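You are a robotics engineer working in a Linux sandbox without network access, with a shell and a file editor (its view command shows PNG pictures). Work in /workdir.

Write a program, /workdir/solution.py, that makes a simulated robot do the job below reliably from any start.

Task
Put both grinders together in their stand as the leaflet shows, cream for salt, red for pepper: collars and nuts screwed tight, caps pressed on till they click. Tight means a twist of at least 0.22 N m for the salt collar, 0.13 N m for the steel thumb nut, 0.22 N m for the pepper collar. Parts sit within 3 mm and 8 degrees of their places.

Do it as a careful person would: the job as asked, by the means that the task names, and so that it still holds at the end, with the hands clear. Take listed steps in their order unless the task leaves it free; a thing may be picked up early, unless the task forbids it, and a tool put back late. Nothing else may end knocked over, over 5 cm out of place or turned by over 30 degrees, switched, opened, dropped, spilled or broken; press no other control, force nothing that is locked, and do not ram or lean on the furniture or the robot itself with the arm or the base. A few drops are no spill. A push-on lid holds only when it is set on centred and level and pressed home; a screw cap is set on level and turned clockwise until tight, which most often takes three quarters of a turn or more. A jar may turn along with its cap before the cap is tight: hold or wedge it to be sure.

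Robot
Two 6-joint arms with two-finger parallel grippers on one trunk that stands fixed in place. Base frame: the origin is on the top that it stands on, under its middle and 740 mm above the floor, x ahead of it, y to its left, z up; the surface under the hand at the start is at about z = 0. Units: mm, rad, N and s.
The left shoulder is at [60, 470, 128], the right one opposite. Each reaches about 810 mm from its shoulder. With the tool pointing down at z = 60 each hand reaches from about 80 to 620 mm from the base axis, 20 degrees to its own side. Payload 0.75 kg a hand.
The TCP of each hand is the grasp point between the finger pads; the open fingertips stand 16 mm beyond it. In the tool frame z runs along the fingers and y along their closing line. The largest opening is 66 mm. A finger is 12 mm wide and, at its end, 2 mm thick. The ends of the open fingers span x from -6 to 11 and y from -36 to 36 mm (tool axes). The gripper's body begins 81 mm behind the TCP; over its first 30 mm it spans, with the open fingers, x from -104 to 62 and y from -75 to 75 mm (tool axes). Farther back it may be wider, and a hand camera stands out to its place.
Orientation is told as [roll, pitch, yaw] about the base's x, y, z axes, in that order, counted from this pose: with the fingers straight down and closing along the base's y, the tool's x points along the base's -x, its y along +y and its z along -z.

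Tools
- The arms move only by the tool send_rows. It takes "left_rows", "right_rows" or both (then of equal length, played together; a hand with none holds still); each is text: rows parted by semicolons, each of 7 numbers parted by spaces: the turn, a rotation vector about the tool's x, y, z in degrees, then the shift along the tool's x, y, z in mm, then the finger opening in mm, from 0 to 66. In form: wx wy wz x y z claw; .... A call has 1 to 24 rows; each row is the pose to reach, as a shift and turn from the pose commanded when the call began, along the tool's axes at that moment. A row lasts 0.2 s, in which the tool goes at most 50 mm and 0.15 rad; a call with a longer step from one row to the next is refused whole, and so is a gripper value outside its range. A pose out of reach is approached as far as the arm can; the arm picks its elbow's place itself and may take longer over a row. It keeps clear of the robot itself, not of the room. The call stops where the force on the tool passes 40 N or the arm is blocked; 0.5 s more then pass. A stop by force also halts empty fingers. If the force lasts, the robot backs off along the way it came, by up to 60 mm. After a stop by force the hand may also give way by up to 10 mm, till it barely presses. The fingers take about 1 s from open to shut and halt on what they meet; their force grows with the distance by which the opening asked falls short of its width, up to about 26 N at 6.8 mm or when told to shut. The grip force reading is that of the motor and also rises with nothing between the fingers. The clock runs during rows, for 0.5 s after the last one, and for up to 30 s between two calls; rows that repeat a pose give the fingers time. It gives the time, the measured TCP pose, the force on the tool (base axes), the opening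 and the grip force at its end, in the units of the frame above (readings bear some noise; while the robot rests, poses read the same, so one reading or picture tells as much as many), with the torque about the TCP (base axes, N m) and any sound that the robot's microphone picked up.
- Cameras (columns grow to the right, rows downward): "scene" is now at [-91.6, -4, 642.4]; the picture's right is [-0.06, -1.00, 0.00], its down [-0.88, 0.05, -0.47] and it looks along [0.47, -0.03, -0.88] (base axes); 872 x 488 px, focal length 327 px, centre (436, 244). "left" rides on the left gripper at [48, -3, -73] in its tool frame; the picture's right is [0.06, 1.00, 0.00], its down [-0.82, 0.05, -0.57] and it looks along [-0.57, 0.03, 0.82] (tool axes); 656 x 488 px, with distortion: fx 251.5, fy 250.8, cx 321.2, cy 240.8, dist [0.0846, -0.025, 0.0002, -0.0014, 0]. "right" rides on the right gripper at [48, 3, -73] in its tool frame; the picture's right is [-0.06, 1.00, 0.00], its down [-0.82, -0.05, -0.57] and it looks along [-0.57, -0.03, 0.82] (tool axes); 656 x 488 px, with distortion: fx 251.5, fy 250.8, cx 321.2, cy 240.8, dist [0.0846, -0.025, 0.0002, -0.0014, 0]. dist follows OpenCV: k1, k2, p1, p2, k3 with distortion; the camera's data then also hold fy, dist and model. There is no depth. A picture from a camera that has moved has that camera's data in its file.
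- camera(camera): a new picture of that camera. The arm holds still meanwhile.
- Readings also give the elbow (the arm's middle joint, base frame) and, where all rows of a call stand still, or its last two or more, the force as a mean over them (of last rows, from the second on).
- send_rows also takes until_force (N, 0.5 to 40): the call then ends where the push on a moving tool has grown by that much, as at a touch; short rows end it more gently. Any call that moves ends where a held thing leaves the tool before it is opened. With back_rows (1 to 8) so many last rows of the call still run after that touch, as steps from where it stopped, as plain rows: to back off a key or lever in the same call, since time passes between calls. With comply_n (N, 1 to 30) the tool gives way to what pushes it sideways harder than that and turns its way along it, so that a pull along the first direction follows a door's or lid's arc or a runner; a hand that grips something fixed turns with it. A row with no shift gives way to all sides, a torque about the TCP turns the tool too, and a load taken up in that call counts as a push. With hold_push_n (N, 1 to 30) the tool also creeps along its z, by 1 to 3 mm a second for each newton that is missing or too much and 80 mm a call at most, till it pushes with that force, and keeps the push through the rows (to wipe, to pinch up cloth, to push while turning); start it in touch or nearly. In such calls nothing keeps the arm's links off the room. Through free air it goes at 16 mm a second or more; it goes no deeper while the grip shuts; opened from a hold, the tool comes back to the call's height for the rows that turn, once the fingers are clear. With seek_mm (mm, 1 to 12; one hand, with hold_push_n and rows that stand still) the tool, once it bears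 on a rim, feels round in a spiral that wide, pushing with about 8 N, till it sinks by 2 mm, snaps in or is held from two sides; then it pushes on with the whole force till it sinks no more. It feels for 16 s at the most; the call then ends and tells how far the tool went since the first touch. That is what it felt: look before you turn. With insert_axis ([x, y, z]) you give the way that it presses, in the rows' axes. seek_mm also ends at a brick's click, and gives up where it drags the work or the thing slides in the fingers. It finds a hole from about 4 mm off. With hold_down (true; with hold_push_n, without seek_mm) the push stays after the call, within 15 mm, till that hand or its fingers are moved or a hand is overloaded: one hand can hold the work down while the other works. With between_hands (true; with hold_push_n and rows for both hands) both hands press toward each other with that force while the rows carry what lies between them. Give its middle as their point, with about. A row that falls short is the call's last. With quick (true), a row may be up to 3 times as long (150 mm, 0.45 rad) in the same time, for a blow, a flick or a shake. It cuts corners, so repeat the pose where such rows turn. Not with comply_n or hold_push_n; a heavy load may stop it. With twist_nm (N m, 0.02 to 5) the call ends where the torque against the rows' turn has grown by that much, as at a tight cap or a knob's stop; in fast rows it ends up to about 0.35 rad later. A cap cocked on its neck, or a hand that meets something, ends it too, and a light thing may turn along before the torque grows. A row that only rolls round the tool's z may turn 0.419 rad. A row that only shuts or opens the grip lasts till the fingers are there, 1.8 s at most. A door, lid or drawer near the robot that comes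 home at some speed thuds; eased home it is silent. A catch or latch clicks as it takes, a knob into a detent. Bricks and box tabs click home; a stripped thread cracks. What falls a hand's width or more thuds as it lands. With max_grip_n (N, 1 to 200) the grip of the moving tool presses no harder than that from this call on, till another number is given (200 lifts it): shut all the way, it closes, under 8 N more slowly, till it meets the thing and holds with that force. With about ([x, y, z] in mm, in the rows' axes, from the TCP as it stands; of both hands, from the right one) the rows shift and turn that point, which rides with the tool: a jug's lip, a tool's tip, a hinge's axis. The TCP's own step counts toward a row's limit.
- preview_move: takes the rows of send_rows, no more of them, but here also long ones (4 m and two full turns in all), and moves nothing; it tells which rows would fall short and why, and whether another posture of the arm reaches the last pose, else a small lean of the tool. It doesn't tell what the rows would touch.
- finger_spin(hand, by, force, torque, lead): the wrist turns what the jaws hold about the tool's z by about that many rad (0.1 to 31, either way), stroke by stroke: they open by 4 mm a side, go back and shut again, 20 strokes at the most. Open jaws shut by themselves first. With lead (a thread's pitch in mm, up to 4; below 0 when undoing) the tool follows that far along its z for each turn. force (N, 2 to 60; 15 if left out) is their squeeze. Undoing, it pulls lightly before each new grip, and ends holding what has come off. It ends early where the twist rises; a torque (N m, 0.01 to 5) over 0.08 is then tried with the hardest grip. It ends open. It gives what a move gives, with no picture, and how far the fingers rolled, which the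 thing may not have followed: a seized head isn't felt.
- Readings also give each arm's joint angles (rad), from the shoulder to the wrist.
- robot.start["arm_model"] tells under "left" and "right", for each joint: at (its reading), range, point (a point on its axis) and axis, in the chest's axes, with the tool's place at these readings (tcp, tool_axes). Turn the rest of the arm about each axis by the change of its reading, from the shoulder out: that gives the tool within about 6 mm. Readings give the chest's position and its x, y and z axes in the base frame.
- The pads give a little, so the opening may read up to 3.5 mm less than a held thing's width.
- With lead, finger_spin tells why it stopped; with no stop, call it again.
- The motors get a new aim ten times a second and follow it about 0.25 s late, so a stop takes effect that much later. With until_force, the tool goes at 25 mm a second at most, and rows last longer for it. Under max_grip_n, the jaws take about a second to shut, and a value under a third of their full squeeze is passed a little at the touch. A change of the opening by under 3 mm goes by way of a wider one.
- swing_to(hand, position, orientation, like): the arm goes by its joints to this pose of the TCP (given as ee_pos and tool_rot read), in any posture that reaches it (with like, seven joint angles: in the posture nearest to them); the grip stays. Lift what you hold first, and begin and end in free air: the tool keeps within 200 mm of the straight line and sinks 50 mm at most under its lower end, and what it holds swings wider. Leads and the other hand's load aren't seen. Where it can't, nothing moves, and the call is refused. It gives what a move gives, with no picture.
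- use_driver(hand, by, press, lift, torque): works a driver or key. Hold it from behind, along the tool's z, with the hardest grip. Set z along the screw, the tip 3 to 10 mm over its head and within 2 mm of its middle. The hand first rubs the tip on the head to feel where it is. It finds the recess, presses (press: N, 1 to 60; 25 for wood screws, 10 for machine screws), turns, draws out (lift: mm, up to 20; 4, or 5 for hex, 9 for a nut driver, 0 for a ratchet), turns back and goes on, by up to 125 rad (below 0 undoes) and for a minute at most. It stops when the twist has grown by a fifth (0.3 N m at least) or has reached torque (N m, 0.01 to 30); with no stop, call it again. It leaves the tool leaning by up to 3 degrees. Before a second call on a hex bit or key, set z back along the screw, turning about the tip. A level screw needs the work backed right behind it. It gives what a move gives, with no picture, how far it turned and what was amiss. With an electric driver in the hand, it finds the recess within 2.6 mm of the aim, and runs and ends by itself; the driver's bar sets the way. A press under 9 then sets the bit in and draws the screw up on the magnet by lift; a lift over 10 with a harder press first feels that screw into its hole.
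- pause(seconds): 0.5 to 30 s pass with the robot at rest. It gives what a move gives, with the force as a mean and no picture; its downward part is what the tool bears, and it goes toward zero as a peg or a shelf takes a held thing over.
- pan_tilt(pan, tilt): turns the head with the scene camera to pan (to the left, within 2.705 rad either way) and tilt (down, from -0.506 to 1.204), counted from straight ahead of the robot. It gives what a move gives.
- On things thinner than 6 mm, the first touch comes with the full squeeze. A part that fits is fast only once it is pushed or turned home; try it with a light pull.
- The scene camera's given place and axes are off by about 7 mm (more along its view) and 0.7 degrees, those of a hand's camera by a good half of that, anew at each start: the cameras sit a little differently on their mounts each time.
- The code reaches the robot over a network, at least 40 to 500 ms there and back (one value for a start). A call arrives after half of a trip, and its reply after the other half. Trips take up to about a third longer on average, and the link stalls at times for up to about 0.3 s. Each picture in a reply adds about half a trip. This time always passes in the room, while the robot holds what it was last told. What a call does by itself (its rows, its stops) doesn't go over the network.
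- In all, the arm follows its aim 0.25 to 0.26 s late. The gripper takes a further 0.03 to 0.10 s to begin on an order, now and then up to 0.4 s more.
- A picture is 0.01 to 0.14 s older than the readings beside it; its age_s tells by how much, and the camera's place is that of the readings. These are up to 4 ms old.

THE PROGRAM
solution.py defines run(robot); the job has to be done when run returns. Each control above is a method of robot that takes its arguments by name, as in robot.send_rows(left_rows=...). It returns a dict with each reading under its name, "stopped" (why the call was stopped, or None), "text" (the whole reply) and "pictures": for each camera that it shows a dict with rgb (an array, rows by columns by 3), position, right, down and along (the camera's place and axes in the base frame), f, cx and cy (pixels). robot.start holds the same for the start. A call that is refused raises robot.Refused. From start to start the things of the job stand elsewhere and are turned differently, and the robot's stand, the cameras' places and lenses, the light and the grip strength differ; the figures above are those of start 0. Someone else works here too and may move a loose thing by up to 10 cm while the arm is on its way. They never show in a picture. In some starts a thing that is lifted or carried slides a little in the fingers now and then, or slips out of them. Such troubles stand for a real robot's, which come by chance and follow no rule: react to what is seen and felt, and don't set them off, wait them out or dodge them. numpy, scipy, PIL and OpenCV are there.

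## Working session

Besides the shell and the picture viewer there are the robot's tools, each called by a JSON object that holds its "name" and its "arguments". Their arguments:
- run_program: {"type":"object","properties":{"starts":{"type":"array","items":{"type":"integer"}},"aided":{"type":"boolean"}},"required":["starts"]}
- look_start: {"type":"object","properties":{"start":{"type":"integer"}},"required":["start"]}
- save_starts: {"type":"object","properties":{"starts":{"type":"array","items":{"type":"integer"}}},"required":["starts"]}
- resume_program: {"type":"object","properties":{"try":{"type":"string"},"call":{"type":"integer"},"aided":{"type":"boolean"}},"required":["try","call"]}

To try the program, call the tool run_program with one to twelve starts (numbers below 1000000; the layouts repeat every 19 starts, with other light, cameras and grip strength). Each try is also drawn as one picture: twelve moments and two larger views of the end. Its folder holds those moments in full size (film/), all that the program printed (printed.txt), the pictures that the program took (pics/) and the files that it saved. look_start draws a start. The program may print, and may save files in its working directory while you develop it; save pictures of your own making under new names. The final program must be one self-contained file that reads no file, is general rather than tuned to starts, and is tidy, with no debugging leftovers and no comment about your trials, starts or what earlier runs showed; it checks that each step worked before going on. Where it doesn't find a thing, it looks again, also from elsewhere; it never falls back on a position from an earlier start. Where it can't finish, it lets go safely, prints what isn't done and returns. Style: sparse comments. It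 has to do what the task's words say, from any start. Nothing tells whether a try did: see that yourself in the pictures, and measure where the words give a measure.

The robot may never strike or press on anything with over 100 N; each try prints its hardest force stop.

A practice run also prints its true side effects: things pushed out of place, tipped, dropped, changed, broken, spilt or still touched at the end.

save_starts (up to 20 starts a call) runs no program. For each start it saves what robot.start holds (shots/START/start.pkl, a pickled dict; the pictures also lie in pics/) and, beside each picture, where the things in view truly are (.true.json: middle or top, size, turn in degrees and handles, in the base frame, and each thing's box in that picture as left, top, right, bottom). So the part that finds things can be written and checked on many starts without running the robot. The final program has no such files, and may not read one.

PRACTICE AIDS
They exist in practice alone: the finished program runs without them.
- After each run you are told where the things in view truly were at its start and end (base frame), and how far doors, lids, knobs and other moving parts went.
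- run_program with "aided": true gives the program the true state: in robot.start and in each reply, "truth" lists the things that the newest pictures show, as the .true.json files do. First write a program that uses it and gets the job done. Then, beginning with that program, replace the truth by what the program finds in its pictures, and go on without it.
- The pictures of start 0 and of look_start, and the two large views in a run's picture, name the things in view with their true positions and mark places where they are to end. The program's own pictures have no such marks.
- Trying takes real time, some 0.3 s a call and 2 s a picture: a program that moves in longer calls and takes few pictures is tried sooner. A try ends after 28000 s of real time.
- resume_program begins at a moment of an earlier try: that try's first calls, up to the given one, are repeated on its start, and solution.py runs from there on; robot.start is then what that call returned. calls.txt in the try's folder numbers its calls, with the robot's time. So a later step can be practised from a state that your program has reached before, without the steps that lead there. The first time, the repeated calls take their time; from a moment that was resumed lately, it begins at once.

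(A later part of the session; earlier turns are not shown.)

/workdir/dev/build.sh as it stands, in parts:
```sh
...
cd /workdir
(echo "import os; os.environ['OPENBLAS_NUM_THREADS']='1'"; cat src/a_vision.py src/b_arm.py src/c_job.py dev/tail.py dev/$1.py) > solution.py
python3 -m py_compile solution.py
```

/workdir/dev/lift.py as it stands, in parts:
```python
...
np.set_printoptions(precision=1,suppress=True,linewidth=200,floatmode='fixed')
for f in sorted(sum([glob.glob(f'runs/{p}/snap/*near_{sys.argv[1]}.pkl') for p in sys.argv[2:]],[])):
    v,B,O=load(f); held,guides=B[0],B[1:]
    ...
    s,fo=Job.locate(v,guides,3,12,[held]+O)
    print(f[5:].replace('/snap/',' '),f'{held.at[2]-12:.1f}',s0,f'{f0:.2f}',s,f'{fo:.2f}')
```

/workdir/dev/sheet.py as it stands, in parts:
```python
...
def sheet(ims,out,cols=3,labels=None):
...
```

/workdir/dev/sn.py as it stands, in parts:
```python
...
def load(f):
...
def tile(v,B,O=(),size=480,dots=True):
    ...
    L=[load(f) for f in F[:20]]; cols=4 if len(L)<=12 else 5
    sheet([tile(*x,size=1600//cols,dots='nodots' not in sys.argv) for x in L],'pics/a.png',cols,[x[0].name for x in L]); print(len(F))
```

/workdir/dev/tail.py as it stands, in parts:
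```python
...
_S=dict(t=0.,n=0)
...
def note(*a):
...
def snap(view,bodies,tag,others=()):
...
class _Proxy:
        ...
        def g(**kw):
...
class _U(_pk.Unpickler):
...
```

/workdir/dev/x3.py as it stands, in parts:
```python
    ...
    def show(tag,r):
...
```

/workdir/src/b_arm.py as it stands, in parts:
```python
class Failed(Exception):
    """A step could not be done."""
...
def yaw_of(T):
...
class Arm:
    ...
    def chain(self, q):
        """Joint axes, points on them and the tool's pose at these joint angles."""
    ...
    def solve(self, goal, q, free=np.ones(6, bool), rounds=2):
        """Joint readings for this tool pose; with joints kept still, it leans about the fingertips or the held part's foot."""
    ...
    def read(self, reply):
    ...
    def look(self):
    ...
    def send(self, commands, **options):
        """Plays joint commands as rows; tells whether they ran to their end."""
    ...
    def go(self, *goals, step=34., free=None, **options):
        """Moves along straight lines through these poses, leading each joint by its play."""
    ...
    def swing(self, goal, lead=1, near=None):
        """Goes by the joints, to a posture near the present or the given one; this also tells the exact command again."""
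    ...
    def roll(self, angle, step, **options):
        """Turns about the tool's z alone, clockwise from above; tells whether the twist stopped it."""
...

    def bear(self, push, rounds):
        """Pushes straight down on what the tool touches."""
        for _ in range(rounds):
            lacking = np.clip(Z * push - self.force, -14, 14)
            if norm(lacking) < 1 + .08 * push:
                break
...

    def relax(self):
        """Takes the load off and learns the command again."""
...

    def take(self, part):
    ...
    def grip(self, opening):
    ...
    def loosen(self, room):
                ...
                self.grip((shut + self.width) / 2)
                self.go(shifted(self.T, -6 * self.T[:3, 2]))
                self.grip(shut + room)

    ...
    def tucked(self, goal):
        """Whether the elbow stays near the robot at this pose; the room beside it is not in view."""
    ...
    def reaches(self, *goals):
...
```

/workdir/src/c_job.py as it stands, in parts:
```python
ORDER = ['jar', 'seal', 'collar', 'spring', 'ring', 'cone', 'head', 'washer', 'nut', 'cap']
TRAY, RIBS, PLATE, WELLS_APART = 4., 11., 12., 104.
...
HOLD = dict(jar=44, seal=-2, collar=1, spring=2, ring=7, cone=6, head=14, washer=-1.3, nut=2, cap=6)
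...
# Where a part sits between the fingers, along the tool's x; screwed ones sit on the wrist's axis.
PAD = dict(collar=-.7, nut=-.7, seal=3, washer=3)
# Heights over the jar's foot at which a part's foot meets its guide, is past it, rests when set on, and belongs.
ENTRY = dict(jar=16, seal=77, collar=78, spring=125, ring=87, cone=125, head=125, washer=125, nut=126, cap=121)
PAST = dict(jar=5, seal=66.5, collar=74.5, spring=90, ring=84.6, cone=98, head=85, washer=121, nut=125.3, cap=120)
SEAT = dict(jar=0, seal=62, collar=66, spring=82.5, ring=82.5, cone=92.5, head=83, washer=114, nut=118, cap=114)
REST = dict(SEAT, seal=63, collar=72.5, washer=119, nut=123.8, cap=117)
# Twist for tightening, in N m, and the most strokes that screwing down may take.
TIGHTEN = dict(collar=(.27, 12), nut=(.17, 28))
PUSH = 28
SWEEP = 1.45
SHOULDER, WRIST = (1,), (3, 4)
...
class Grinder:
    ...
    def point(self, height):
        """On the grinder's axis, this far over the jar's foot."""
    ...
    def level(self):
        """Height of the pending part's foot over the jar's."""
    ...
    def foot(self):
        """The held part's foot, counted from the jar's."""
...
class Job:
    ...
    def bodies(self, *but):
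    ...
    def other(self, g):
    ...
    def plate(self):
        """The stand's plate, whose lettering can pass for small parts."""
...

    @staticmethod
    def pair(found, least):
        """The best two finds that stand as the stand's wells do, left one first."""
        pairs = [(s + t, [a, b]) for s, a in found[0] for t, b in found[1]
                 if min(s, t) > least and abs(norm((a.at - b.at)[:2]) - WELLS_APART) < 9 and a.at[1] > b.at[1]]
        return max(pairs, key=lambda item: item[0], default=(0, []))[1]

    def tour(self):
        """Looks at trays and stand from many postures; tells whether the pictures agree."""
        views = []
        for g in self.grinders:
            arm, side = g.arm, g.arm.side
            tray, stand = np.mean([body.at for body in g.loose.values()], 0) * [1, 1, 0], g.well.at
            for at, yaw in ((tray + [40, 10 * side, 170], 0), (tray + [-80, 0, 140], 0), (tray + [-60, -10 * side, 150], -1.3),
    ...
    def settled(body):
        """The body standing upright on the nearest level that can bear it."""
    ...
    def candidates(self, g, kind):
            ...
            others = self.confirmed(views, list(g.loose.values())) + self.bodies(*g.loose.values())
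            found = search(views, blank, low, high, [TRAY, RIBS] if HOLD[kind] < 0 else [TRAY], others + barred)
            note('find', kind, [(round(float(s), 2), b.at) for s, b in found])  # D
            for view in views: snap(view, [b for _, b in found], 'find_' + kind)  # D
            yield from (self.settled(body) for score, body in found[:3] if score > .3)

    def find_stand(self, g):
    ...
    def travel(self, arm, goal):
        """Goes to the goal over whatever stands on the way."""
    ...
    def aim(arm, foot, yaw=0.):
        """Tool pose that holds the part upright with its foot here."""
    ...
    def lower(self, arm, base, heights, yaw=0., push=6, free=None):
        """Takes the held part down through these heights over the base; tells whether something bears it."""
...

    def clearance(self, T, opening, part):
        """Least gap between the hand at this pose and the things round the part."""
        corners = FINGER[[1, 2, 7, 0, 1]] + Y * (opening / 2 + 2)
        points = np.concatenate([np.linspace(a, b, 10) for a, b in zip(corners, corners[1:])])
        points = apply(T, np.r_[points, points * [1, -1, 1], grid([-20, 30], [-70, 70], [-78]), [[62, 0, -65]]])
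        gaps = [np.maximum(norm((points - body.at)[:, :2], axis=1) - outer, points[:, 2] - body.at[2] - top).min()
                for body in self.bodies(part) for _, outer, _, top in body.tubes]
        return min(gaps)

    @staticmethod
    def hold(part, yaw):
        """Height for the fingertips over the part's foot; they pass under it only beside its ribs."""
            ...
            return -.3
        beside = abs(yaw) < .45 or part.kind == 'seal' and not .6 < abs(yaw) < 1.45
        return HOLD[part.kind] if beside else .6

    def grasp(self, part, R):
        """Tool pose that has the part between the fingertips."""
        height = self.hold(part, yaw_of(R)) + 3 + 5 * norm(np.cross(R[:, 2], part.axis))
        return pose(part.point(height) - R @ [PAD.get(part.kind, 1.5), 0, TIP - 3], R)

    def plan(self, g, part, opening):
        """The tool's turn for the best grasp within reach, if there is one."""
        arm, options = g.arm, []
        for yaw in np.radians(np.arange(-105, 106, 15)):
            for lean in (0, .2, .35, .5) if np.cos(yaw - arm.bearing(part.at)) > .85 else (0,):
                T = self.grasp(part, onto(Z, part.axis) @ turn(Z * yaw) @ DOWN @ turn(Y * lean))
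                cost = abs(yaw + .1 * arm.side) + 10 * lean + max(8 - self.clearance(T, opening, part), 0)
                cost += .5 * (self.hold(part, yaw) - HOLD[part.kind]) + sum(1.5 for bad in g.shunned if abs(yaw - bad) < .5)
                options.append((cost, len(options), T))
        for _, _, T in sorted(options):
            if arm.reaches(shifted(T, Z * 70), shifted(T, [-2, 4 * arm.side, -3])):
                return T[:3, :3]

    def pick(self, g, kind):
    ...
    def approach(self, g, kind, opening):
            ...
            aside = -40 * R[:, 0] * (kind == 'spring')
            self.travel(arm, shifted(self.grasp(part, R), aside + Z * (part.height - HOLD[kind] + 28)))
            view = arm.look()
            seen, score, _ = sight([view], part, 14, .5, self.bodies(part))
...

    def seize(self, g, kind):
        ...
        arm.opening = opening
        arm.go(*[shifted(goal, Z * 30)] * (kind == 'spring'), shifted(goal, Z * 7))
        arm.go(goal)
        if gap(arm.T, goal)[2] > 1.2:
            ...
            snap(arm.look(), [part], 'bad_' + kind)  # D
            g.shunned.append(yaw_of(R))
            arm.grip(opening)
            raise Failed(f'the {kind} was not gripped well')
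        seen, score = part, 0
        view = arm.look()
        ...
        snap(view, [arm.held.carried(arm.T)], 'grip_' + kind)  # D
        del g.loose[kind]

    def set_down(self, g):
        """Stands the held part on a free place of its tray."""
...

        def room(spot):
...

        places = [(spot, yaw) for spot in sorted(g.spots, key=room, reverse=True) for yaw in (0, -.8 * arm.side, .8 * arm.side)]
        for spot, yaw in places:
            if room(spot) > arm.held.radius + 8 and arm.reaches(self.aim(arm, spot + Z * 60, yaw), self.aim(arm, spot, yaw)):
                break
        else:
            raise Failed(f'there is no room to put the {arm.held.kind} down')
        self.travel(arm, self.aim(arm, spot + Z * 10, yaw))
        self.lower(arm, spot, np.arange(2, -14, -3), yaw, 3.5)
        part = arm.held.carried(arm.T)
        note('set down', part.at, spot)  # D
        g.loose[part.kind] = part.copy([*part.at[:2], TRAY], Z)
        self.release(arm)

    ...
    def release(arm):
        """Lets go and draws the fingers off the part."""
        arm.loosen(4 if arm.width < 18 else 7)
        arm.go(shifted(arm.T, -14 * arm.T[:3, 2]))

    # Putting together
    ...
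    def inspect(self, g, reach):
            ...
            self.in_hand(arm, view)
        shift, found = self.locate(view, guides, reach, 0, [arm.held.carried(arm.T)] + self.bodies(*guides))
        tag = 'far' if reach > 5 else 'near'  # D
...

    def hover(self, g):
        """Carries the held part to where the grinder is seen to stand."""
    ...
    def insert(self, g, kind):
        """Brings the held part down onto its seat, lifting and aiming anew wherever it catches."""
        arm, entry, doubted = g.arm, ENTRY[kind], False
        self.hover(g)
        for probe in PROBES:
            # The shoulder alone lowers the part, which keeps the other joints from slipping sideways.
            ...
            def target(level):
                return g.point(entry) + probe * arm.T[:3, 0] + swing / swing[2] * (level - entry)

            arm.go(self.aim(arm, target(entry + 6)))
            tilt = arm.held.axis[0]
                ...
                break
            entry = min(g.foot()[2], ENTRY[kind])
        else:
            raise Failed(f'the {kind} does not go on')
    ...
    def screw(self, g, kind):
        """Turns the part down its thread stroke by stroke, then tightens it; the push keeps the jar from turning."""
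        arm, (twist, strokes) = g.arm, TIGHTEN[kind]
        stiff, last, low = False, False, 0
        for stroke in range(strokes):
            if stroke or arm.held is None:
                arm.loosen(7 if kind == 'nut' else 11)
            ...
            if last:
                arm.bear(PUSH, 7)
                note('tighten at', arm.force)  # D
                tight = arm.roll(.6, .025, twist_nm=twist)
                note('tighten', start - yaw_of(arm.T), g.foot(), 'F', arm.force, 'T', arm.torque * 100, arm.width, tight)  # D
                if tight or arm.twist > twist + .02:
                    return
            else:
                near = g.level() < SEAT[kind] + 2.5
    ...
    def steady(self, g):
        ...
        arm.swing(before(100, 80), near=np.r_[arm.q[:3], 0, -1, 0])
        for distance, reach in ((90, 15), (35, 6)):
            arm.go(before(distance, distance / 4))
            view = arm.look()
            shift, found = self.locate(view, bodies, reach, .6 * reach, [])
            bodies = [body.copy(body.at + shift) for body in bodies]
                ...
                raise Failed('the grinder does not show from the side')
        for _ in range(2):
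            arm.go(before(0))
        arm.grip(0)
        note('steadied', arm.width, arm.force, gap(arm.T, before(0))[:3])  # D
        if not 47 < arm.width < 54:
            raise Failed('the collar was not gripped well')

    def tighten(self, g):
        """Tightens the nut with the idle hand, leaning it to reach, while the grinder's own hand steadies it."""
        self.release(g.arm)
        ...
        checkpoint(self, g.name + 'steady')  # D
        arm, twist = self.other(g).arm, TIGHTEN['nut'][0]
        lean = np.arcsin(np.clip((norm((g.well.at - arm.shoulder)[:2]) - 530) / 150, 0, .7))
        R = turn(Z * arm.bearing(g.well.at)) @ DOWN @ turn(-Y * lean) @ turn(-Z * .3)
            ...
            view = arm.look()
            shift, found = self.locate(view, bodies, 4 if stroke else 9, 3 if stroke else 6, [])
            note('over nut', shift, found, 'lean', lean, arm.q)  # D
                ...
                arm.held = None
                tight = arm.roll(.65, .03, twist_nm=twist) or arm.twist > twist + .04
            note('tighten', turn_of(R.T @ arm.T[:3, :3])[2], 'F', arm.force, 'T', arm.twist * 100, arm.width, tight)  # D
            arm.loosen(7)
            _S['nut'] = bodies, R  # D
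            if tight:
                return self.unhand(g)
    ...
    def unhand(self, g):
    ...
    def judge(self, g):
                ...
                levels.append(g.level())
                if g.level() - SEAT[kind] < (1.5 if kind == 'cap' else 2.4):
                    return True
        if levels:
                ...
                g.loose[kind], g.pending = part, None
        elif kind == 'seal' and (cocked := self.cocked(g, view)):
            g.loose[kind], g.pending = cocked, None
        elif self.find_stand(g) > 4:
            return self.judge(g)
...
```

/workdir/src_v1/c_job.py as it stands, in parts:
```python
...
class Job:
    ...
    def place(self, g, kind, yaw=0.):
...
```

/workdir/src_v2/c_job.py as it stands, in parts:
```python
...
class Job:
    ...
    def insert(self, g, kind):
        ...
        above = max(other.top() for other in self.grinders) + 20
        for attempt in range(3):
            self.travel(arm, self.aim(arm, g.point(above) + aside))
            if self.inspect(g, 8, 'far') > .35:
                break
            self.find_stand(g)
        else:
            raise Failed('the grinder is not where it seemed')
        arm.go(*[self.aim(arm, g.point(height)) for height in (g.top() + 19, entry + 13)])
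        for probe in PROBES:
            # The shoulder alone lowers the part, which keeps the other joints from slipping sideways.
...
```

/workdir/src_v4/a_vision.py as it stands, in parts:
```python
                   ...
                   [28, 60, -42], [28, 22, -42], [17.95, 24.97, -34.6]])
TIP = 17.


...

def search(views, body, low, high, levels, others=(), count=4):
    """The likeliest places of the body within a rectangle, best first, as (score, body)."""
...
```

```bash
cd /workdir; cp -r src src_v5; python3 - <<'E'
import re
def sub(path,pairs):
    s=open(path).read()
    for a,b in pairs:
        assert s.count(a)==1,(s.count(a),a)
        s=s.replace(a,b)
    open(path,'w').write(s)

sub('src/a_vision.py',[
("""TIP = 17.
""","""# Outer corners of the gripper's body.
PALM = np.array([[62, 0, -65]] + [[x, y * side, -80] for x, y in ((30, 70), (-20, 70), (-60, 22), (-104, 22)) for side in (-1, 1)])
TIP = 17.
"""),
('''def search(views, body, low, high, levels, others=(), count=4):''',
'''def askew(views, body, others=()):
    """The best fit near this place of a body that may lie tilted, and its score."""
    options, shifts = [], grid(span(4, 1), span(4, 1), span(6, 1))
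    for tilt in grid(span(.45, .15), span(.45, .15), [0]):
        tipped = body.copy(axis=turn(tilt) @ Z)
        scores = match(views, [tipped], shifts, others)
        options.append((scores.max(), tipped.copy(body.at + shifts[scores.argmax()])))
    (body,), score, _ = fit(views, [max(options, key=lambda option: option[0])[1]], (2, 2, 2), .1, others)
    return body, score - off_colour(views, body)


def locate(view, bodies, reach, depth, others=()):
    """How far the bodies stand from where they are thought to be, and how well they show."""
    step, fits = 1.5 if depth else .7, []
    shifts = grid(span(reach, step), span(reach, step), span(depth, step))
    scores = match([view], bodies, shifts, others) - .03 * ((shifts / (reach, reach, depth or 1)) ** 2).sum(1)
    for _ in range(5 if depth else 1):
        start = shifts[scores.argmax()]
        scores[norm(shifts - start, axis=1) < 2.5] = -1
        fits.append(fit([view], bodies, (reach / 2, reach / 2, .3 + depth / 2), others=others, start=start, reaches=(2, 2, 1.5, 1.5)))
    seen, found, _ = max(fits, key=lambda item: item[1])
    return seen[0].at - bodies[0].at, found


def search(views, body, low, high, levels, others=(), count=4):'''),
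])

sub('src/b_arm.py',[
('''    def bear(self, push, rounds):
        """Pushes straight down on what the tool touches."""
        for _ in range(rounds):
            lacking = np.clip(Z * push - self.force, -14, 14)
''','''    def wind(self, angle, step, enough, limit):
        """Tightens by up to this angle; tells whether the twist reached the limit or stays over what is enough."""
        if self.roll(angle, step, twist_nm=limit):
            return True
        twists = [self.twist]
        while len(twists) < 4 and np.mean(twists) > enough - .07:
            self.send([self.command])
            twists.append(self.twist)
        note('   twists', np.array(twists) * 100)  # D
        return np.mean(twists) > enough

    def bear(self, push, rounds, aside=0.):
        """Pushes down on what the tool touches."""
        for _ in range(rounds):
            lacking = np.clip(Z * push + X * aside - self.force, -14, 14)
'''),
('''    def relax(self):''','''    def back_off(self, distance):
        self.go(shifted(self.T, -distance * self.T[:3, 2]))

    def relax(self):'''),
('''                self.go(shifted(self.T, -6 * self.T[:3, 2]))''','''                self.back_off(6)'''),
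])

sub('src/c_job.py',[
("""PAD = dict(collar=-.7, nut=-.7, seal=3, washer=3)
""","""PAD = dict(collar=-.7, nut=-.7, seal=3, washer=3)
# Rings that hide their guide seem this much farther along the tool's x than they are.
AIM = dict(seal=.5, collar=.9)
"""),
("collar=74.5, spring=90","collar=76.2, spring=90"),
("""# Twist for tightening, in N m, and the most strokes that screwing down may take.
TIGHTEN = dict(collar=(.27, 12), nut=(.17, 28))
PUSH = 28
""","""# How far over its seat a part may be seen to sit.
LEEWAY = dict(dict.fromkeys(ORDER, 2.4), spring=7, ring=3, cone=4.5, washer=3, cap=1.5)
# Twists in N m: one that is surely tight, and the one that ends a stroke at once.
TIGHTEN = dict(collar=(.25, .33), nut=(.17, .24))
STROKES = dict(collar=14, nut=28)
PUSH = 30
"""),
("""            found = search(views, blank, low, high, [TRAY, RIBS] if HOLD[kind] < 0 else [TRAY], others + barred)
""","""            levels = dict(seal=[TRAY, RIBS, 20, 29, 38], washer=[TRAY, RIBS]).get(kind, [TRAY])
            found = search(views, blank, low, high, levels, others + barred)
"""),
("""            yield from (self.settled(body) for score, body in found[:3] if score > .3)
""","""            for score, body in found[:3]:
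                if score > (.22 if kind in ('jar', 'seal') else .3):
                    if kind == 'seal':
                        body, score = askew(views, body, others)  # D
                        note('askew', body.at, body.axis, score)  # D
                    yield body if body.axis[2] < .996 or kind == 'seal' and body.at[2] > 14 else self.settled(body)
"""),
('''    def clearance(self, T, opening, part):
        """Least gap between the hand at this pose and the things round the part."""''',
'''    def clearance(self, T, opening, part=None):
        """Least gap between the hand at this pose and the things round the part, or the leaflet behind them."""'''),
("""        points = apply(T, np.r_[points, points * [1, -1, 1], grid([-20, 30], [-70, 70], [-78]), [[62, 0, -65]]])
""","""        points = apply(T, np.r_[points, points * [1, -1, 1], PALM])
"""),
("""                for body in self.bodies(part) for _, outer, _, top in body.tubes]
        return min(gaps)
""","""                for body in self.bodies(part) + self.plate() for _, outer, _, top in body.tubes]
        return min(*gaps, (350 + .25 * points[:, 2] - points[:, 0]).min())
"""),
("""        beside = abs(yaw) < .45 or part.kind == 'seal' and not .6 < abs(yaw) < 1.45
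""","""        beside = abs(yaw) < .45 or part.kind == 'seal' and (abs(yaw) < .6 or abs(np.cos(yaw)) < .1)
"""),
("""        height = self.hold(part, yaw_of(R)) + 3 + 5 * norm(np.cross(R[:, 2], part.axis))
        return pose(part.point(height) - R @ [PAD.get(part.kind, 1.5), 0, TIP - 3], R)
""","""        slant = R[:, 0] @ part.axis
        height = self.hold(part, yaw_of(R)) + 3 + 5 * norm(np.cross(R[:, 2], part.axis))
        return pose(part.point(height) - R @ [PAD.get(part.kind, 1.5) + 9 * max(slant, 0), 0, TIP - 3], R)
"""),
('''        """The tool's turn for the best grasp within reach, if there is one."""
        arm, options = g.arm, []
        for yaw in np.radians(np.arange(-105, 106, 15)):
            for lean in (0, .2, .35, .5) if np.cos(yaw - arm.bearing(part.at)) > .85 else (0,):
                T = self.grasp(part, onto(Z, part.axis) @ turn(Z * yaw) @ DOWN @ turn(Y * lean))
                cost = abs(yaw + .1 * arm.side) + 10 * lean + max(8 - self.clearance(T, opening, part), 0)
                cost += .5 * (self.hold(part, yaw) - HOLD[part.kind]) + sum(1.5 for bad in g.shunned if abs(yaw - bad) < .5)
                options.append((cost, len(options), T))
        for _, _, T in sorted(options):
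            if arm.reaches(shifted(T, Z * 70), shifted(T, [-2, 4 * arm.side, -3])):
                return T[:3, :3]
''','''        """The tool's turn for the best grasp within reach, if there is one; near the shoulder the tool has to lean."""
        arm, options = g.arm, []
        bearing = arm.bearing(part.at)
        slanted = grid(bearing + arm.side * np.array([.12, .3]), [.2, .4, .55, .7])
        for yaw, lean in np.r_[grid(np.radians(np.arange(-105, 106, 15)), [0]), slanted]:
            R = onto(Z, part.axis) @ turn(Z * yaw) @ DOWN @ turn(Y * lean)
            cost = abs(yaw + .1 * arm.side) + 10 * (lean + abs(R[2, 1])) + .5 * (self.hold(part, yaw) - HOLD[part.kind])
            cost += max(8 - self.clearance(self.grasp(part, R), opening, part), 0)
            cost += sum(3 * np.exp(-norm(turn_of(R.T @ bad) / .3) ** 2) for bad in g.shunned)
            options.append((cost, len(options), R))
        for margin in (4, 1):
            for _, _, R in sorted(options):
                T = self.grasp(part, R)
                if arm.reaches(shifted(T, Z * 25 - 45 * R[:, 2]), shifted(T, -margin * turn(Z * bearing) @ [1, 0, .7])):
                    return R
'''),
("""            self.travel(arm, shifted(self.grasp(part, R), aside + Z * (part.height - HOLD[kind] + 28)))
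""","""            self.travel(arm, shifted(self.grasp(part, R), aside + R[:, 2] / R[2, 2] * (part.height - HOLD[kind] + 28)))
"""),
("""        arm.go(*[shifted(goal, Z * 30)] * (kind == 'spring'), shifted(goal, Z * 7))
""","""        g.shunned.append(R)
        arm.go(*[shifted(goal, -30 * R[:, 2])] * (kind == 'spring'), shifted(goal, -7 * R[:, 2]))
"""),
("""            g.shunned.append(yaw_of(R))
            arm.grip(opening)
""","""            arm.grip(opening)
            arm.back_off(35)
"""),
("""        del g.loose[kind]

""","""        del g.loose[kind], g.shunned[-1]
        if -R[2, 2] < .99:
            arm.go(shifted(arm.T, Z * 8 - 10 * R[:, 2]), shifted(arm.T, Z * 8 - 40 * R[:, 2]))

"""),
("""        places = [(spot, yaw) for spot in sorted(g.spots, key=room, reverse=True) for yaw in (0, -.8 * arm.side, .8 * arm.side)]
        for spot, yaw in places:
            if room(spot) > arm.held.radius + 8 and arm.reaches(self.aim(arm, spot + Z * 60, yaw), self.aim(arm, spot, yaw)):
                break
        else:
            raise Failed(f'there is no room to put the {arm.held.kind} down')
        self.travel(arm, self.aim(arm, spot + Z * 10, yaw))
        self.lower(arm, spot, np.arange(2, -14, -3), yaw, 3.5)
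        part = arm.held.carried(arm.T)
        note('set down', part.at, spot)  # D
""","""        def cramped(place):
            return max(12 - self.clearance(self.aim(arm, *place), arm.width + 8), 0) + max(arm.held.radius + 12 - room(place[0]), 0)

        places = [(spot, yaw) for spot in sorted(g.spots, key=room, reverse=True) for yaw in (yaw_of(arm.T), 0, -.8, .8)]
        for spot, yaw in sorted(places, key=cramped):
            if cramped((spot, yaw)) < 10 and arm.reaches(self.aim(arm, spot + Z * 60, yaw), self.aim(arm, spot, yaw)):
                break
        else:
            raise Failed(f'there is no room to put the {arm.held.kind} down')
        height = max(apply(arm.T, arm.held.at)[2] - spot[2], 8)
        self.travel(arm, self.aim(arm, spot + Z * height, yaw))
        if any(arm.go(self.aim(arm, spot + Z * 8, yaw), until_force=16) for _ in range(2)):
            self.lower(arm, spot, np.arange(2, -14, -3), yaw, 3.5)
        part = arm.held.carried(arm.T)
        note('set down', part.at, spot, 'yaw', yaw, cramped((spot, yaw)))  # D
"""),
("""        arm.go(shifted(arm.T, -14 * arm.T[:3, 2]))
""","""        arm.back_off(14)
"""),
('''    @staticmethod
    def locate(view, bodies, reach, depth, others):
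        """How far the bodies stand from where they are thought to be, and how well they show."""
        step = 1.5 if depth else .7
        shifts = grid(span(reach, step), span(reach, step), span(depth, step))
        start = shifts[np.argmax(match([view], bodies, shifts, others) - .03 * (shifts ** 2).sum(1) / reach ** 2)]
        seen, found, _ = fit([view], bodies, (reach / 2, reach / 2, .3 + depth / 2), others=others, start=start, reaches=(2, 2, 1.5, 1.5))
        return seen[0].at - bodies[0].at, found

''',''),
('''    def hover(self, g):''','''    def hangs(self, g):
        """Whether the grinder has come up with the held part, which is then on its thread."""
        arm, guides, view = g.arm, g.guides(), g.arm.look()
        shift, found = locate(view, guides, 3, 12, [arm.held.carried(arm.T)] + self.bodies(*guides))
        note('hangs', shift, found, g.foot(), arm.force)  # D
        snap(view, [arm.held.carried(arm.T), *[b.copy(b.at + shift) for b in guides]], 'hangs_' + arm.held.kind, self.bodies(*guides))  # D
        return found > .35 and shift[2] > 5

    def hover(self, g):'''),
("""        arm, entry, doubted = g.arm, ENTRY[kind], False
        self.hover(g)
""","""        arm, entry, caught, doubted = g.arm, ENTRY[kind], False, False
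        self.hover(g)
"""),
("""                return g.point(entry) + probe * arm.T[:3, 0] + swing / swing[2] * (level - entry)

""","""                return g.point(entry) + (probe + AIM.get(kind, 0)) * arm.T[:3, 0] + swing / swing[2] * (level - entry)

            if caught:
                caught = False
                arm.go(self.aim(arm, target(entry + 13)))
                if kind in TIGHTEN and self.hangs(g):
                    self.lower(arm, g.point(0), np.arange(entry, entry - 14, -3))
                    break
"""),
("""            entry = min(g.foot()[2], ENTRY[kind])
""","""            entry, caught = min(g.foot()[2], ENTRY[kind]), True
"""),
("""        arm, (twist, strokes) = g.arm, TIGHTEN[kind]
        stiff, last, low = False, False, 0
        for stroke in range(strokes):
""","""        arm, stiff, last, low, wedge = g.arm, False, False, 0, 0
        for stroke in range(STROKES[kind]):
"""),
("""                arm.bear(PUSH, 7)
                note('tighten at', arm.force)  # D
                tight = arm.roll(.6, .025, twist_nm=twist)
                note('tighten', start - yaw_of(arm.T), g.foot(), 'F', arm.force, 'T', arm.torque * 100, arm.width, tight)  # D
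                if tight or arm.twist > twist + .02:
                    return
""","""                arm.bear(PUSH, 7, wedge)
                note('tighten at', arm.force)  # D
                tight = arm.wind(.6, .025, *TIGHTEN[kind])
                note('tighten', start - yaw_of(arm.T), g.foot(), 'F', arm.force, 'T', arm.torque * 100, arm.width, tight)  # D
                if tight:
                    return
                # If the jar has turned along, a push aside wedges it in its well.
                wedge = -4 if wedge > 0 else 4
"""),
("""        arm, twist = self.other(g).arm, TIGHTEN['nut'][0]
""","""        arm = self.other(g).arm
"""),
("""                tight = arm.roll(.65, .03, twist_nm=twist) or arm.twist > twist + .04
""","""                tight = arm.wind(.65, .03, *TIGHTEN['nut'])
"""),
("""            _S['nut'] = bodies, R  # D
""",""),
("""                if g.level() - SEAT[kind] < (1.5 if kind == 'cap' else 2.4):
""","""                if g.level() - SEAT[kind] < LEEWAY[kind]:
"""),
("""        elif kind == 'seal' and (cocked := self.cocked(g, view)):
            g.loose[kind], g.pending = cocked, None
""","""        elif kind == 'seal' and (cocked := askew([view], part.copy(g.point(72))))[1] > .5:
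            g.loose[kind], g.pending = cocked[0], None
"""),
('''    @staticmethod
    def cocked(g, view):
        """The seal as it hangs askew on the jar's neck, if it does."""
        options, shifts = [], grid(span(4, 1), span(4, 1), span(6, 1))
        for tilt in grid(span(.45, .15), span(.45, .15), [0]):
            seal = g.pending.copy(g.point(72), turn(tilt) @ Z)
            scores = match([view], [seal], shifts)
            options.append((scores.max(), seal.copy(seal.at + shifts[scores.argmax()])))
        (seal,), score, _ = fit([view], [max(options, key=lambda option: option[0])[1]], (2, 2, 2), .1)
        note('cocked', seal.at - g.point(0), seal.axis, score)  # D
        return seal if score > .5 else None

''',''),
("""            for _ in range(2):
                try:
                    if g.posture is not None:
                        self.unhand(g)
                    elif g.arm.lost:
                        g.arm.held = None
                    elif g.pending is not None:
                        self.release(g.arm)
""","""            for attempt in range(3):
                try:
                    if g.posture is not None:
                        self.unhand(g)
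                    elif g.arm.lost:
                        g.arm.held = None
                    elif g.pending is not None or attempt > 1:
                        self.release(g.arm)
"""),
])
s=open('src/c_job.py').read().replace('self.locate(','locate(').replace(', reach, .6 * reach, [])',', reach, .6 * reach)').replace(', 3 if stroke else 6, [])',', 3 if stroke else 6)')
s=s.replace("""                        body, score = askew(views, body, others)  # D
""","""                        body, score = askew(views, body, others)
""")
open('src/c_job.py','w').write(s)
E
dev/build.sh x6; grep -n "locate(" src/c_job.py; grep -E "steady|MISHAP" runs/022_start43/notes.txt; grep -E "^[0-9]+ steady" runs/02[12]_*/notes.txt | cut -c1-120
```

```text
441:        shift, found = locate(view, guides, reach, 0, [arm.held.carried(arm.T)] + self.bodies(*guides))
452:        shift, found = locate(view, guides, 3, 12, [arm.held.carried(arm.T)] + self.bodies(*guides))
613:            shift, found = locate(view, bodies, reach, .6 * reach)
640:            shift, found = locate(view, bodies, 4 if stroke else 9, 3 if stroke else 6)
652 steady [2.6 5.4 4.2] 0.40 [ 1.2 -0.0  2.9  0.0 -1.2 -0.0]
654 steady [-1.7 -0.5 -0.2] 0.25 [ 1.2  0.2  2.7  0.0 -1.2 -0.0]
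654 MISHAP the grinder does not show from the side
697 steady [0.5 0.0 1.4] 0.45 [ 1.2 -0.0  2.9  0.0 -1.2 -0.0]
699 steady [-0.2  0.8  0.0] 0.39 [ 1.2  0.2  2.8  0.0 -1.2 -0.0]
704 CK peppersteady
runs/021_start16/notes.txt:807 steady [-0.3  0.2  2.1] 0.61 [ 1.3  0.0  2.8  0.0 -1.2  0.0]
runs/021_start16/notes.txt:809 steady [ 0.6 -0.5 -0.3] 0.60 [ 1.3  0.2  2.6  0.0 -1.2  0.1]
runs/021_start16/notes.txt:861 steady [-0.2  0.1  2.4] 0.58 [ 1.3  0.0  2.8  0.0 -1.2  0.0]
runs/021_start16/notes.txt:863 steady [ 0.2 -0.1 -0.6] 0.59 [ 1.3  0.2  2.6  0.0 -1.2  0.0]
runs/021_start16/notes.txt:916 steady [0.2 0.4 2.1] 0.62 [ 1.3  0.0  2.8  0.0 -1.2  0.0]
runs/021_start16/notes.txt:918 steady [-0.2 -0.3 -0.2] 0.64 [ 1.3  0.2  2.6 -0.0 -1.2  0.0]
runs/021_start16/notes.txt:1176 steady [1.5 6.7 4.9] 0.46 [ 1.3 -0.0  2.9  0.0 -1.2 -0.0]
runs/021_start16/notes.txt:1178 steady [-1.7 -5.3 -2.7] 0.46 [ 1.3  0.2  2.7  0.0 -1.2 -0.0]
runs/021_start16/notes.txt:1255 steady [1.5 7.0 4.8] 0.47 [ 1.2 -0.0  2.9 -0.0 -1.2 -0.0]
runs/021_start16/notes.txt:1257 steady [-1.9 -5.1 -3.1] 0.36 [ 1.3  0.2  2.7  0.0 -1.2 -0.0]
runs/022_start38/notes.txt:696 steady [-0.1  3.7  1.1] 0.50 [ 1.3  0.0  2.9 -0.0 -1.3  0.0]
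runs/022_start38/notes.txt:698 steady [-0.3 -1.8  1.1] 0.59 [ 1.3  0.2  2.7 -0.0 -1.3  0.0]
runs/022_start43/notes.txt:652 steady [2.6 5.4 4.2] 0.40 [ 1.2 -0.0  2.9  0.0 -1.2 -0.0]
runs/022_start43/notes.txt:654 steady [-1.7 -0.5 -0.2] 0.25 [ 1.2  0.2  2.7  0.0 -1.2 -0.0]
runs/022_start43/notes.txt:697 steady [0.5 0.0 1.4] 0.45 [ 1.2 -0.0  2.9  0.0 -1.2 -0.0]
runs/022_start43/notes.txt:699 steady [-0.2  0.8  0.0] 0.39 [ 1.2  0.2  2.8  0.0 -1.2 -0.0]
runs/022_start45/notes.txt:582 steady [ 2.3  4.9 -1.3] 0.35 [ 1.2 -0.0  2.9  0.1 -1.3 -0.0]
runs/022_start45/notes.txt:584 steady [-2.9 -5.6 -1.5] 0.51 [ 1.2  0.2  2.7  0.0 -1.3 -0.0]
runs/022_start50/notes.txt:716 steady [ 2.1 -0.3  1.8] 0.58 [ 1.3 -0.0  2.9 -0.1 -1.3  0.0]
runs/022_start50/notes.txt:719 steady [-0.6 -0.6 -0.7] 0.64 [ 1.3  0.2  2.7 -0.1 -1.3  0.0]
```

```bash
cd /workdir; cat > dev/side.py <<'E'
from sn import *
import re
np.set_printoptions(precision=1,suppress=True,linewidth=200,floatmode='fixed')
V=lambda s:np.array(s.split(),float)
T=[]
for d in sorted(sum([glob.glob(f'runs/{p}') for p in sys.argv[1:]],[])):
    S=[(V(m[1]),float(m[2])) for l in open(d+'/notes.txt') if (m:=re.search(r' steady \[(.*?)\] (\S+)',l))]
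    F=sorted(glob.glob(d+'/snap/*side.pkl'))
    for i,(f,(s0,f0)) in enumerate(zip(F,S)):
        v,B,O=load(f); 
        if i%2==0: B0=[b.copy(b.at-s0) for b in B]; cur=B0; reach=15
        else: reach=8
        t=time.time(); s,fo=locate(v,cur,reach,.6*reach); cur=[b.copy(b.at+s) for b in cur]
        print(f[5:].replace('/snap/',' '),B[0].at-B0[0].at,f0,'new',cur[0].at-B0[0].at,f'{fo:.2f}',f'{time.time()-t:.1f}s')
        T.append((tile(v,cur,size=320),f[9:16]+v.name[:6]+f' {fo:.2f}'))
sheet([t for t,_ in T[:20]],'pics/a.png',5,[n for _,n in T[:20]])
E
python3 dev/side.py '02[12]_*'
```

```text
021_start16 0807.1_15_l_side.pkl [-0.3  0.2  2.1] 0.61 new [-0.3  0.2  2.1] 0.61 0.5s
021_start16 0808.8_16_l_side.pkl [ 0.3 -0.3  1.8] 0.6 new [-0.0  0.2  1.6] 0.61 0.1s
021_start16 0861.2_21_l_side.pkl [-0.2  0.1  2.4] 0.58 new [-0.2  0.2  2.4] 0.59 0.3s
021_start16 0863.1_22_l_side.pkl [ 0.0 -0.0  1.8] 0.59 new [0.0 0.0 1.8] 0.59 0.1s
021_start16 0915.8_27_l_side.pkl [0.2 0.4 2.1] 0.62 new [0.2 0.4 2.1] 0.61 0.3s
021_start16 0917.5_28_l_side.pkl [-0.0  0.1  1.9] 0.64 new [-0.1  0.1  1.9] 0.64 0.1s
021_start16 1176.5_53_r_side.pkl [1.5 6.7 4.9] 0.46 new [1.5 6.7 4.9] 0.46 0.3s
021_start16 1178.2_54_r_side.pkl [-0.2  1.4  2.2] 0.46 new [-0.3  1.2  2.0] 0.42 0.1s
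021_start16 1255.4_60_r_side.pkl [1.5 7.0 4.8] 0.47 new [1.5 7.0 4.8] 0.47 0.4s
021_start16 1257.1_61_r_side.pkl [-0.4  1.9  1.7] 0.36 new [-0.4  1.7  1.7] 0.36 0.1s
022_start38 0696.0_82_r_side.pkl [-0.1  3.7  1.1] 0.5 new [-0.1  3.6  1.1] 0.50 0.3s
022_start38 0698.4_83_r_side.pkl [-0.4  1.9  2.2] 0.59 new [-0.4  1.9  2.2] 0.59 0.1s
022_start43 0651.6_82_r_side.pkl [2.6 5.4 4.2] 0.4 new [1.1 1.1 2.5] 0.41 0.3s
022_start43 0653.8_83_r_side.pkl [0.9 4.9 4.0] 0.25 new [1.0 0.6 1.7] 0.40 0.1s
022_start43 0697.0_87_r_side.pkl [0.5 0.0 1.4] 0.45 new [0.5 0.0 1.4] 0.45 0.3s
022_start43 0699.2_88_r_side.pkl [0.3 0.8 1.4] 0.39 new [1.2 1.7 1.9] 0.44 0.1s
022_start45 0582.1_84_r_side.pkl [ 2.3  4.9 -1.3] 0.35 new [-0.0  0.0 -3.0] 0.51 0.4s
022_start45 0584.0_85_r_side.pkl [-0.6 -0.7 -2.8] 0.51 new [-0.7 -1.1 -3.1] 0.51 0.1s
022_start50 0716.4_88_r_side.pkl [ 2.1 -0.3  1.8] 0.58 new [ 2.1 -0.3  1.8] 0.59 0.3s
022_start50 0718.8_89_r_side.pkl [ 1.5 -0.9  1.1] 0.64 new [ 1.5 -0.9  1.1] 0.64 0.1s
```

View /workdir/pics/a.png

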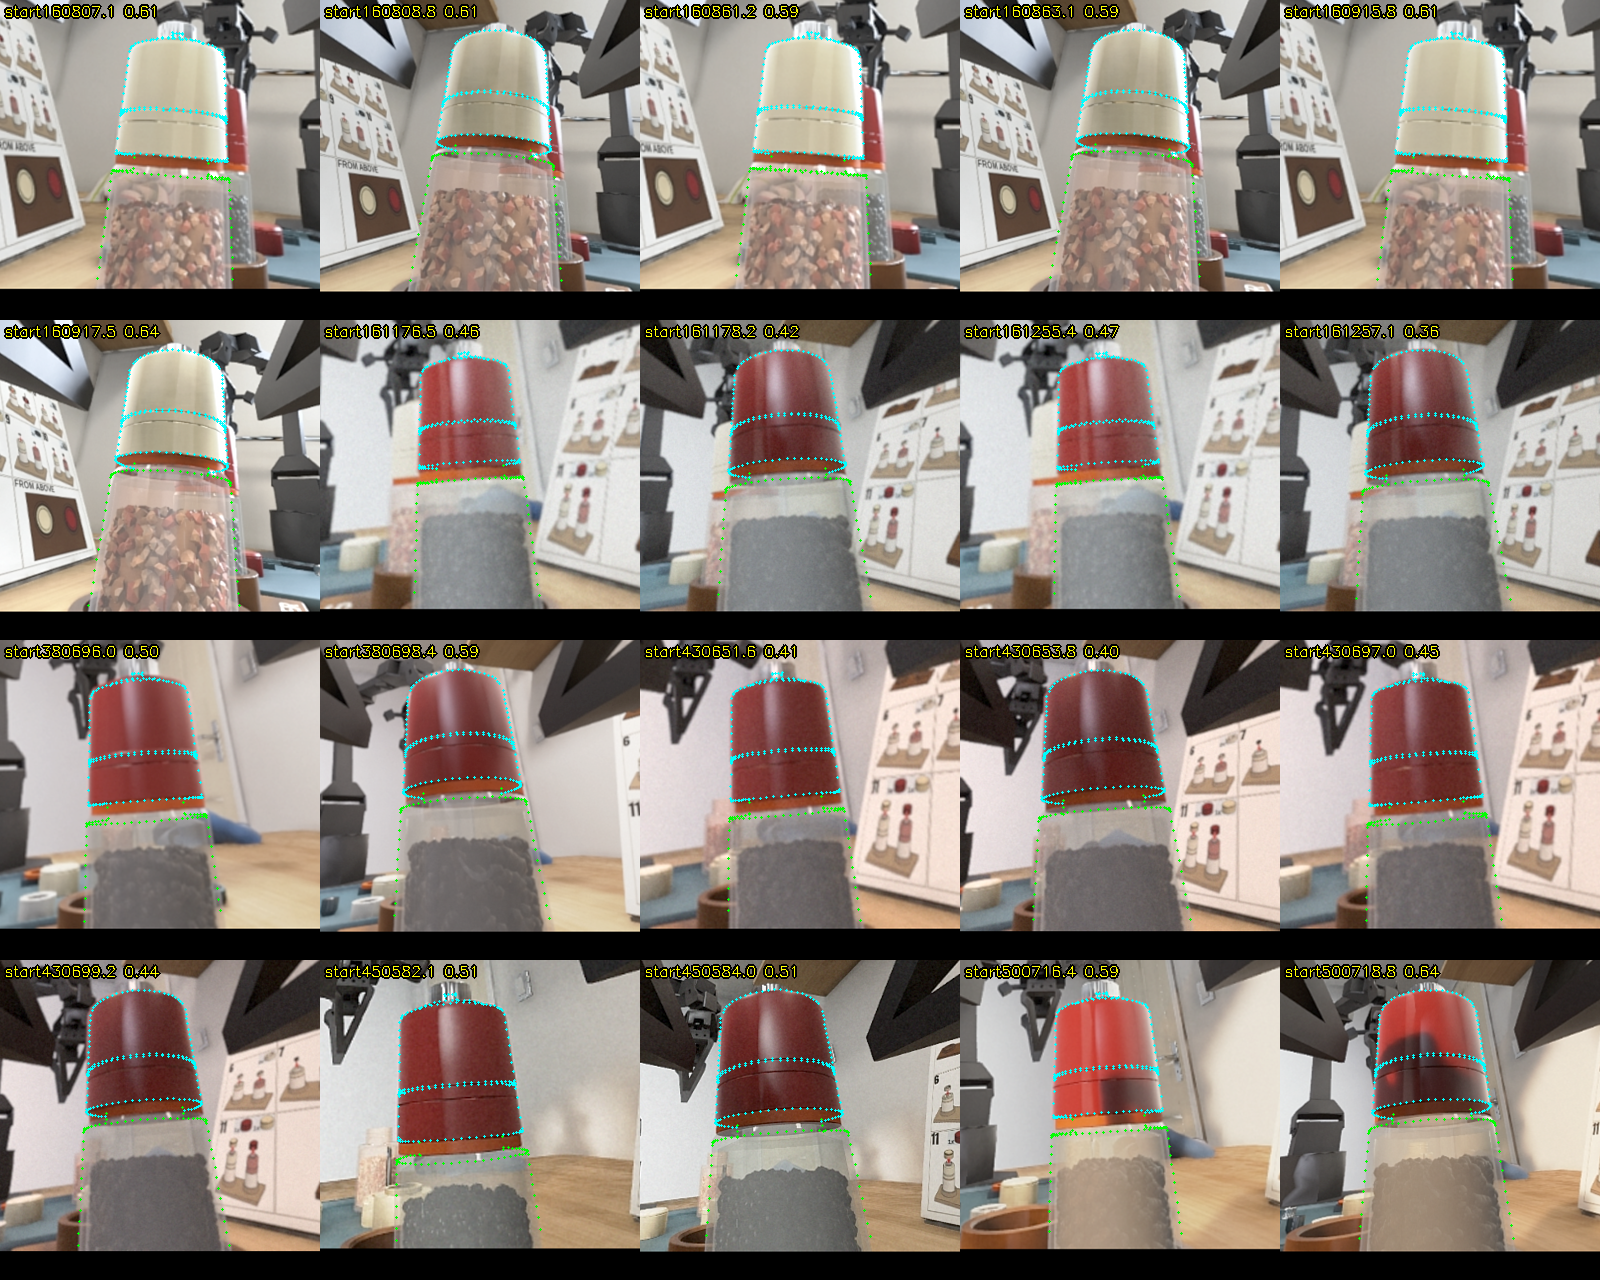

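```bash
cd /workdir; sed -i 's/for distance, reach in ((90, 15), (35, 6)):/for distance, reach in ((90, 15), (35, 8)):/' src/c_job.py; dev/build.sh x6; cat > dev/t1.py <<'E'
from sn import *
np.set_printoptions(precision=2,suppress=True,linewidth=200)
F=sorted(glob.glob('runs/022_start44/snap/*find_seal.pkl'))[:4]
L=[load(f) for f in F]; views=[l[0] for l in L]; blank=Body('seal','orange'); c=L[0][1][0].at[:2]
t=time.time(); found=search(views,blank,c-125,c+125,[4,11,20,29,38]); print([(round(float(s),2),b.at) for s,b in found],time.time()-t)
t=time.time(); b,s=askew(views,found[0][1]); print(b.at,b.axis,s,time.time()-t)
v,B,O=load(sorted(glob.glob('runs/022_start44/snap/*over_seal.pkl'))[1]); seen,sc,_=sight([v],b,14,.5); print(seen.at,sc)
for r in ('022_start40','020_start18'):
    F=sorted(glob.glob(f'runs/{r}/snap/*find_seal.pkl'))[:4]
    L=[load(f) for f in F]; vs=[l[0] for l in L]; c=L[0][1][0].at[:2]
    found=search(vs,blank,c-125,c+125,[4,11,20,29,38]); print([(round(float(s),2),b.at) for s,b in found]); b,s=askew(vs,found[0][1]); print(b.at,b.axis,s)
E
python3 dev/t1.py; cat dev/ck.py | head -20; cat dev/rch.py
```

```text
[(0.51, array([ 152.84, -188.64,    9.27])), (0.19, array([ 227.81, -193.54,   31.32])), (0.05, array([ 228.43, -270.73,   19.81])), (-0.03, array([ 186.18, -105.21,    2.97]))] 1.121272325515747
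[ 152.6  -188.65   10.61] [0.27 0.06 0.96] 0.9248670325993411 1.0350565910339355
[ 152.68 -188.66   10.51] 0.8934531898592232
[(0.89, array([ 159.71, -353.45,   11.48])), (0.25, array([ 252.8 , -276.66,   20.98])), (-0.19, array([ 190.55, -421.67,    7.71])), (-0.4, array([ 173.14, -276.24,    9.72]))]
[ 159.75 -353.48   11.43] [-0.02  0.01  1.  ] 0.8973165229246237
[(0.91, array([ 152.17, -348.97,   11.58])), (-0.04, array([ 243.24, -269.08,   20.15])), (-0.48, array([ 183.89, -459.25,   21.11])), (-0.6, array([ 162.99, -271.47,   12.65]))]
[ 152.18 -348.97   11.59] [-0.  0.  1.] 0.9104712687495485
import sys,glob,os; os.chdir('/workdir'); sys.path.insert(0,'/workdir')
src=''.join(open(f).read() for f in('src/a_vision.py','src/b_arm.py','src/c_job.py','dev/tail.py'))
exec(compile(src,'sol','exec'))
def note(*a): print(*map(_f,a))
def snap(*a): pass
def ck(run,tag):
    _S['robot']=None
    return _U(open(sorted(glob.glob(f'runs/{run}/ck_*_{tag}.pkl'))[-1],'rb')).load()
if __name__=='__main__':
    j=ck(*sys.argv[1:3])
    for g in j.grinders:
        print(g.name,'well',g.well.at,np.degrees(g.arm.error[:6]),g.arm.error[10:13],g.arm.error[16:])
        for k,b in g.loose.items(): print('  ',k,b.at)
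import sys,pickle,json,glob,types
sys.path.insert(0,'/workdir')
import solution as S, numpy as np
from solution import *
class R: pass
for s in range(19):
    try: st=pickle.load(open(f'/workdir/shots/{s}/start.pkl','rb'))
    except Exception as e: print(s,e); continue
    r=R(); r.start=st
    tr=[t for f in glob.glob(f'/workdir/shots/{s}/pics/*scene.true.json') for t in (lambda j: j if isinstance(j,list) else j.get('things',j))(json.load(open(f)))]
    if s==0: print(tr[0])
    t=[t for t in tr if 'stand' in t['name']]
    if not t: print(s,'none'); continue
    t=t[0]; m=np.array(t['centre']); a=np.radians(t['yaw'])
    out=[]
    for name,sg in (('right',1),('left',-1)):
        arm=Arm(r,name)
        w=m+turn(Z*(a+np.pi/2))@np.array([7.5,52*sg,0]); w[2]=12+121+17
        own=Arm(r,'left' if name=='right' else 'right')
        yaw=own.bearing(w)+np.pi*own.side+.45
        q=arm.solve(upright(arm.home(150)),arm.q,rounds=20)
        for dz in (0,25):
            q=arm.solve(upright(w+Z*dz,yaw),q,rounds=30)
            out.append((round(norm((w-arm.shoulder)[:2])),round(q[2],2),round(norm(gap(upright(w+Z*dz,yaw),arm.true(q))[:3]))))
    print(s,m,round(np.degrees(a)),out)
print(arm.limits,arm.points,arm.zero)
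```

```bash
cd /workdir; cat > dev/t2.py <<'E'
from ck import *
for d in sorted(glob.glob('runs/020_*')+glob.glob('runs/022_*')):
    F=glob.glob(d+'/ck_*pepperwasher.pkl')
    if not F: continue
    _S['robot']=None; j=_U(open(F[0],'rb')).load(); g=j.grinders[1]; arm=g.arm; part=g.loose['nut']; b=arm.bearing(part.at); out=[]
    for lean in (.2,.4,.55,.7):
        R=turn(Z*(b-.12))@DOWN@turn(Y*lean); T=j.grasp(part,R); q=arm.solve(T,arm.q,rounds=8); N=arm.chain(q)[2]; p=apply(N,np.array([-.7,0,14]))
        l=np.arccos(-N[2,2]); lim=np.interp(l,[0,.2,.35,.5,.7,.9],[138,124,116,111,106,102])
        out.append(f'{norm((p-arm.shoulder)[:2])-lim:+.0f}(z{p[2]:.0f} c{j.clearance(T,34,part):.0f} {int(arm.tucked(T))})')
    T=j.grasp(part,R); arm.held=part.carried(inverse(T))
    room=lambda spot: min(norm((body.at - spot)[:2]) - body.radius for body in j.bodies())
    print(d[5:],*out,q.round(1),'| set down',[[round(j.clearance(j.aim(arm,s,y),28)) for y in (b-.12,0,-.8,.8)] for s in sorted(g.spots,key=room,reverse=True)[:2]])
print(arm.limits.T)
E
cd dev; python3 t2.py
```

```text
Traceback (most recent call last):
  File "/workdir/dev/t2.py", line 5, in <module>
    _S['robot']=None; j=_U(open(F[0],'rb')).load(); g=j.grinders[1]; arm=g.arm; part=g.loose['nut']; b=arm.bearing(part.at); out=[]
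    ^^
NameError: name '_S' is not defined
```

```bash
cd /workdir; sed -i '1s/.*/from ck import *\nfrom ck import _S,_U/' dev/t2.py; cd dev; python3 t2.py
```

```text
Traceback (most recent call last):
  File "/workdir/dev/t2.py", line 6, in <module>
    _S['robot']=None; j=_U(open(F[0],'rb')).load(); g=j.grinders[1]; arm=g.arm; part=g.loose['nut']; b=arm.bearing(part.at); out=[]
                                                                                                       ~~~~~~~~~~~^^^^^^^^^
  File "sol", line 675, in bearing
AttributeError: 'Arm' object has no attribute 'shoulder'
```

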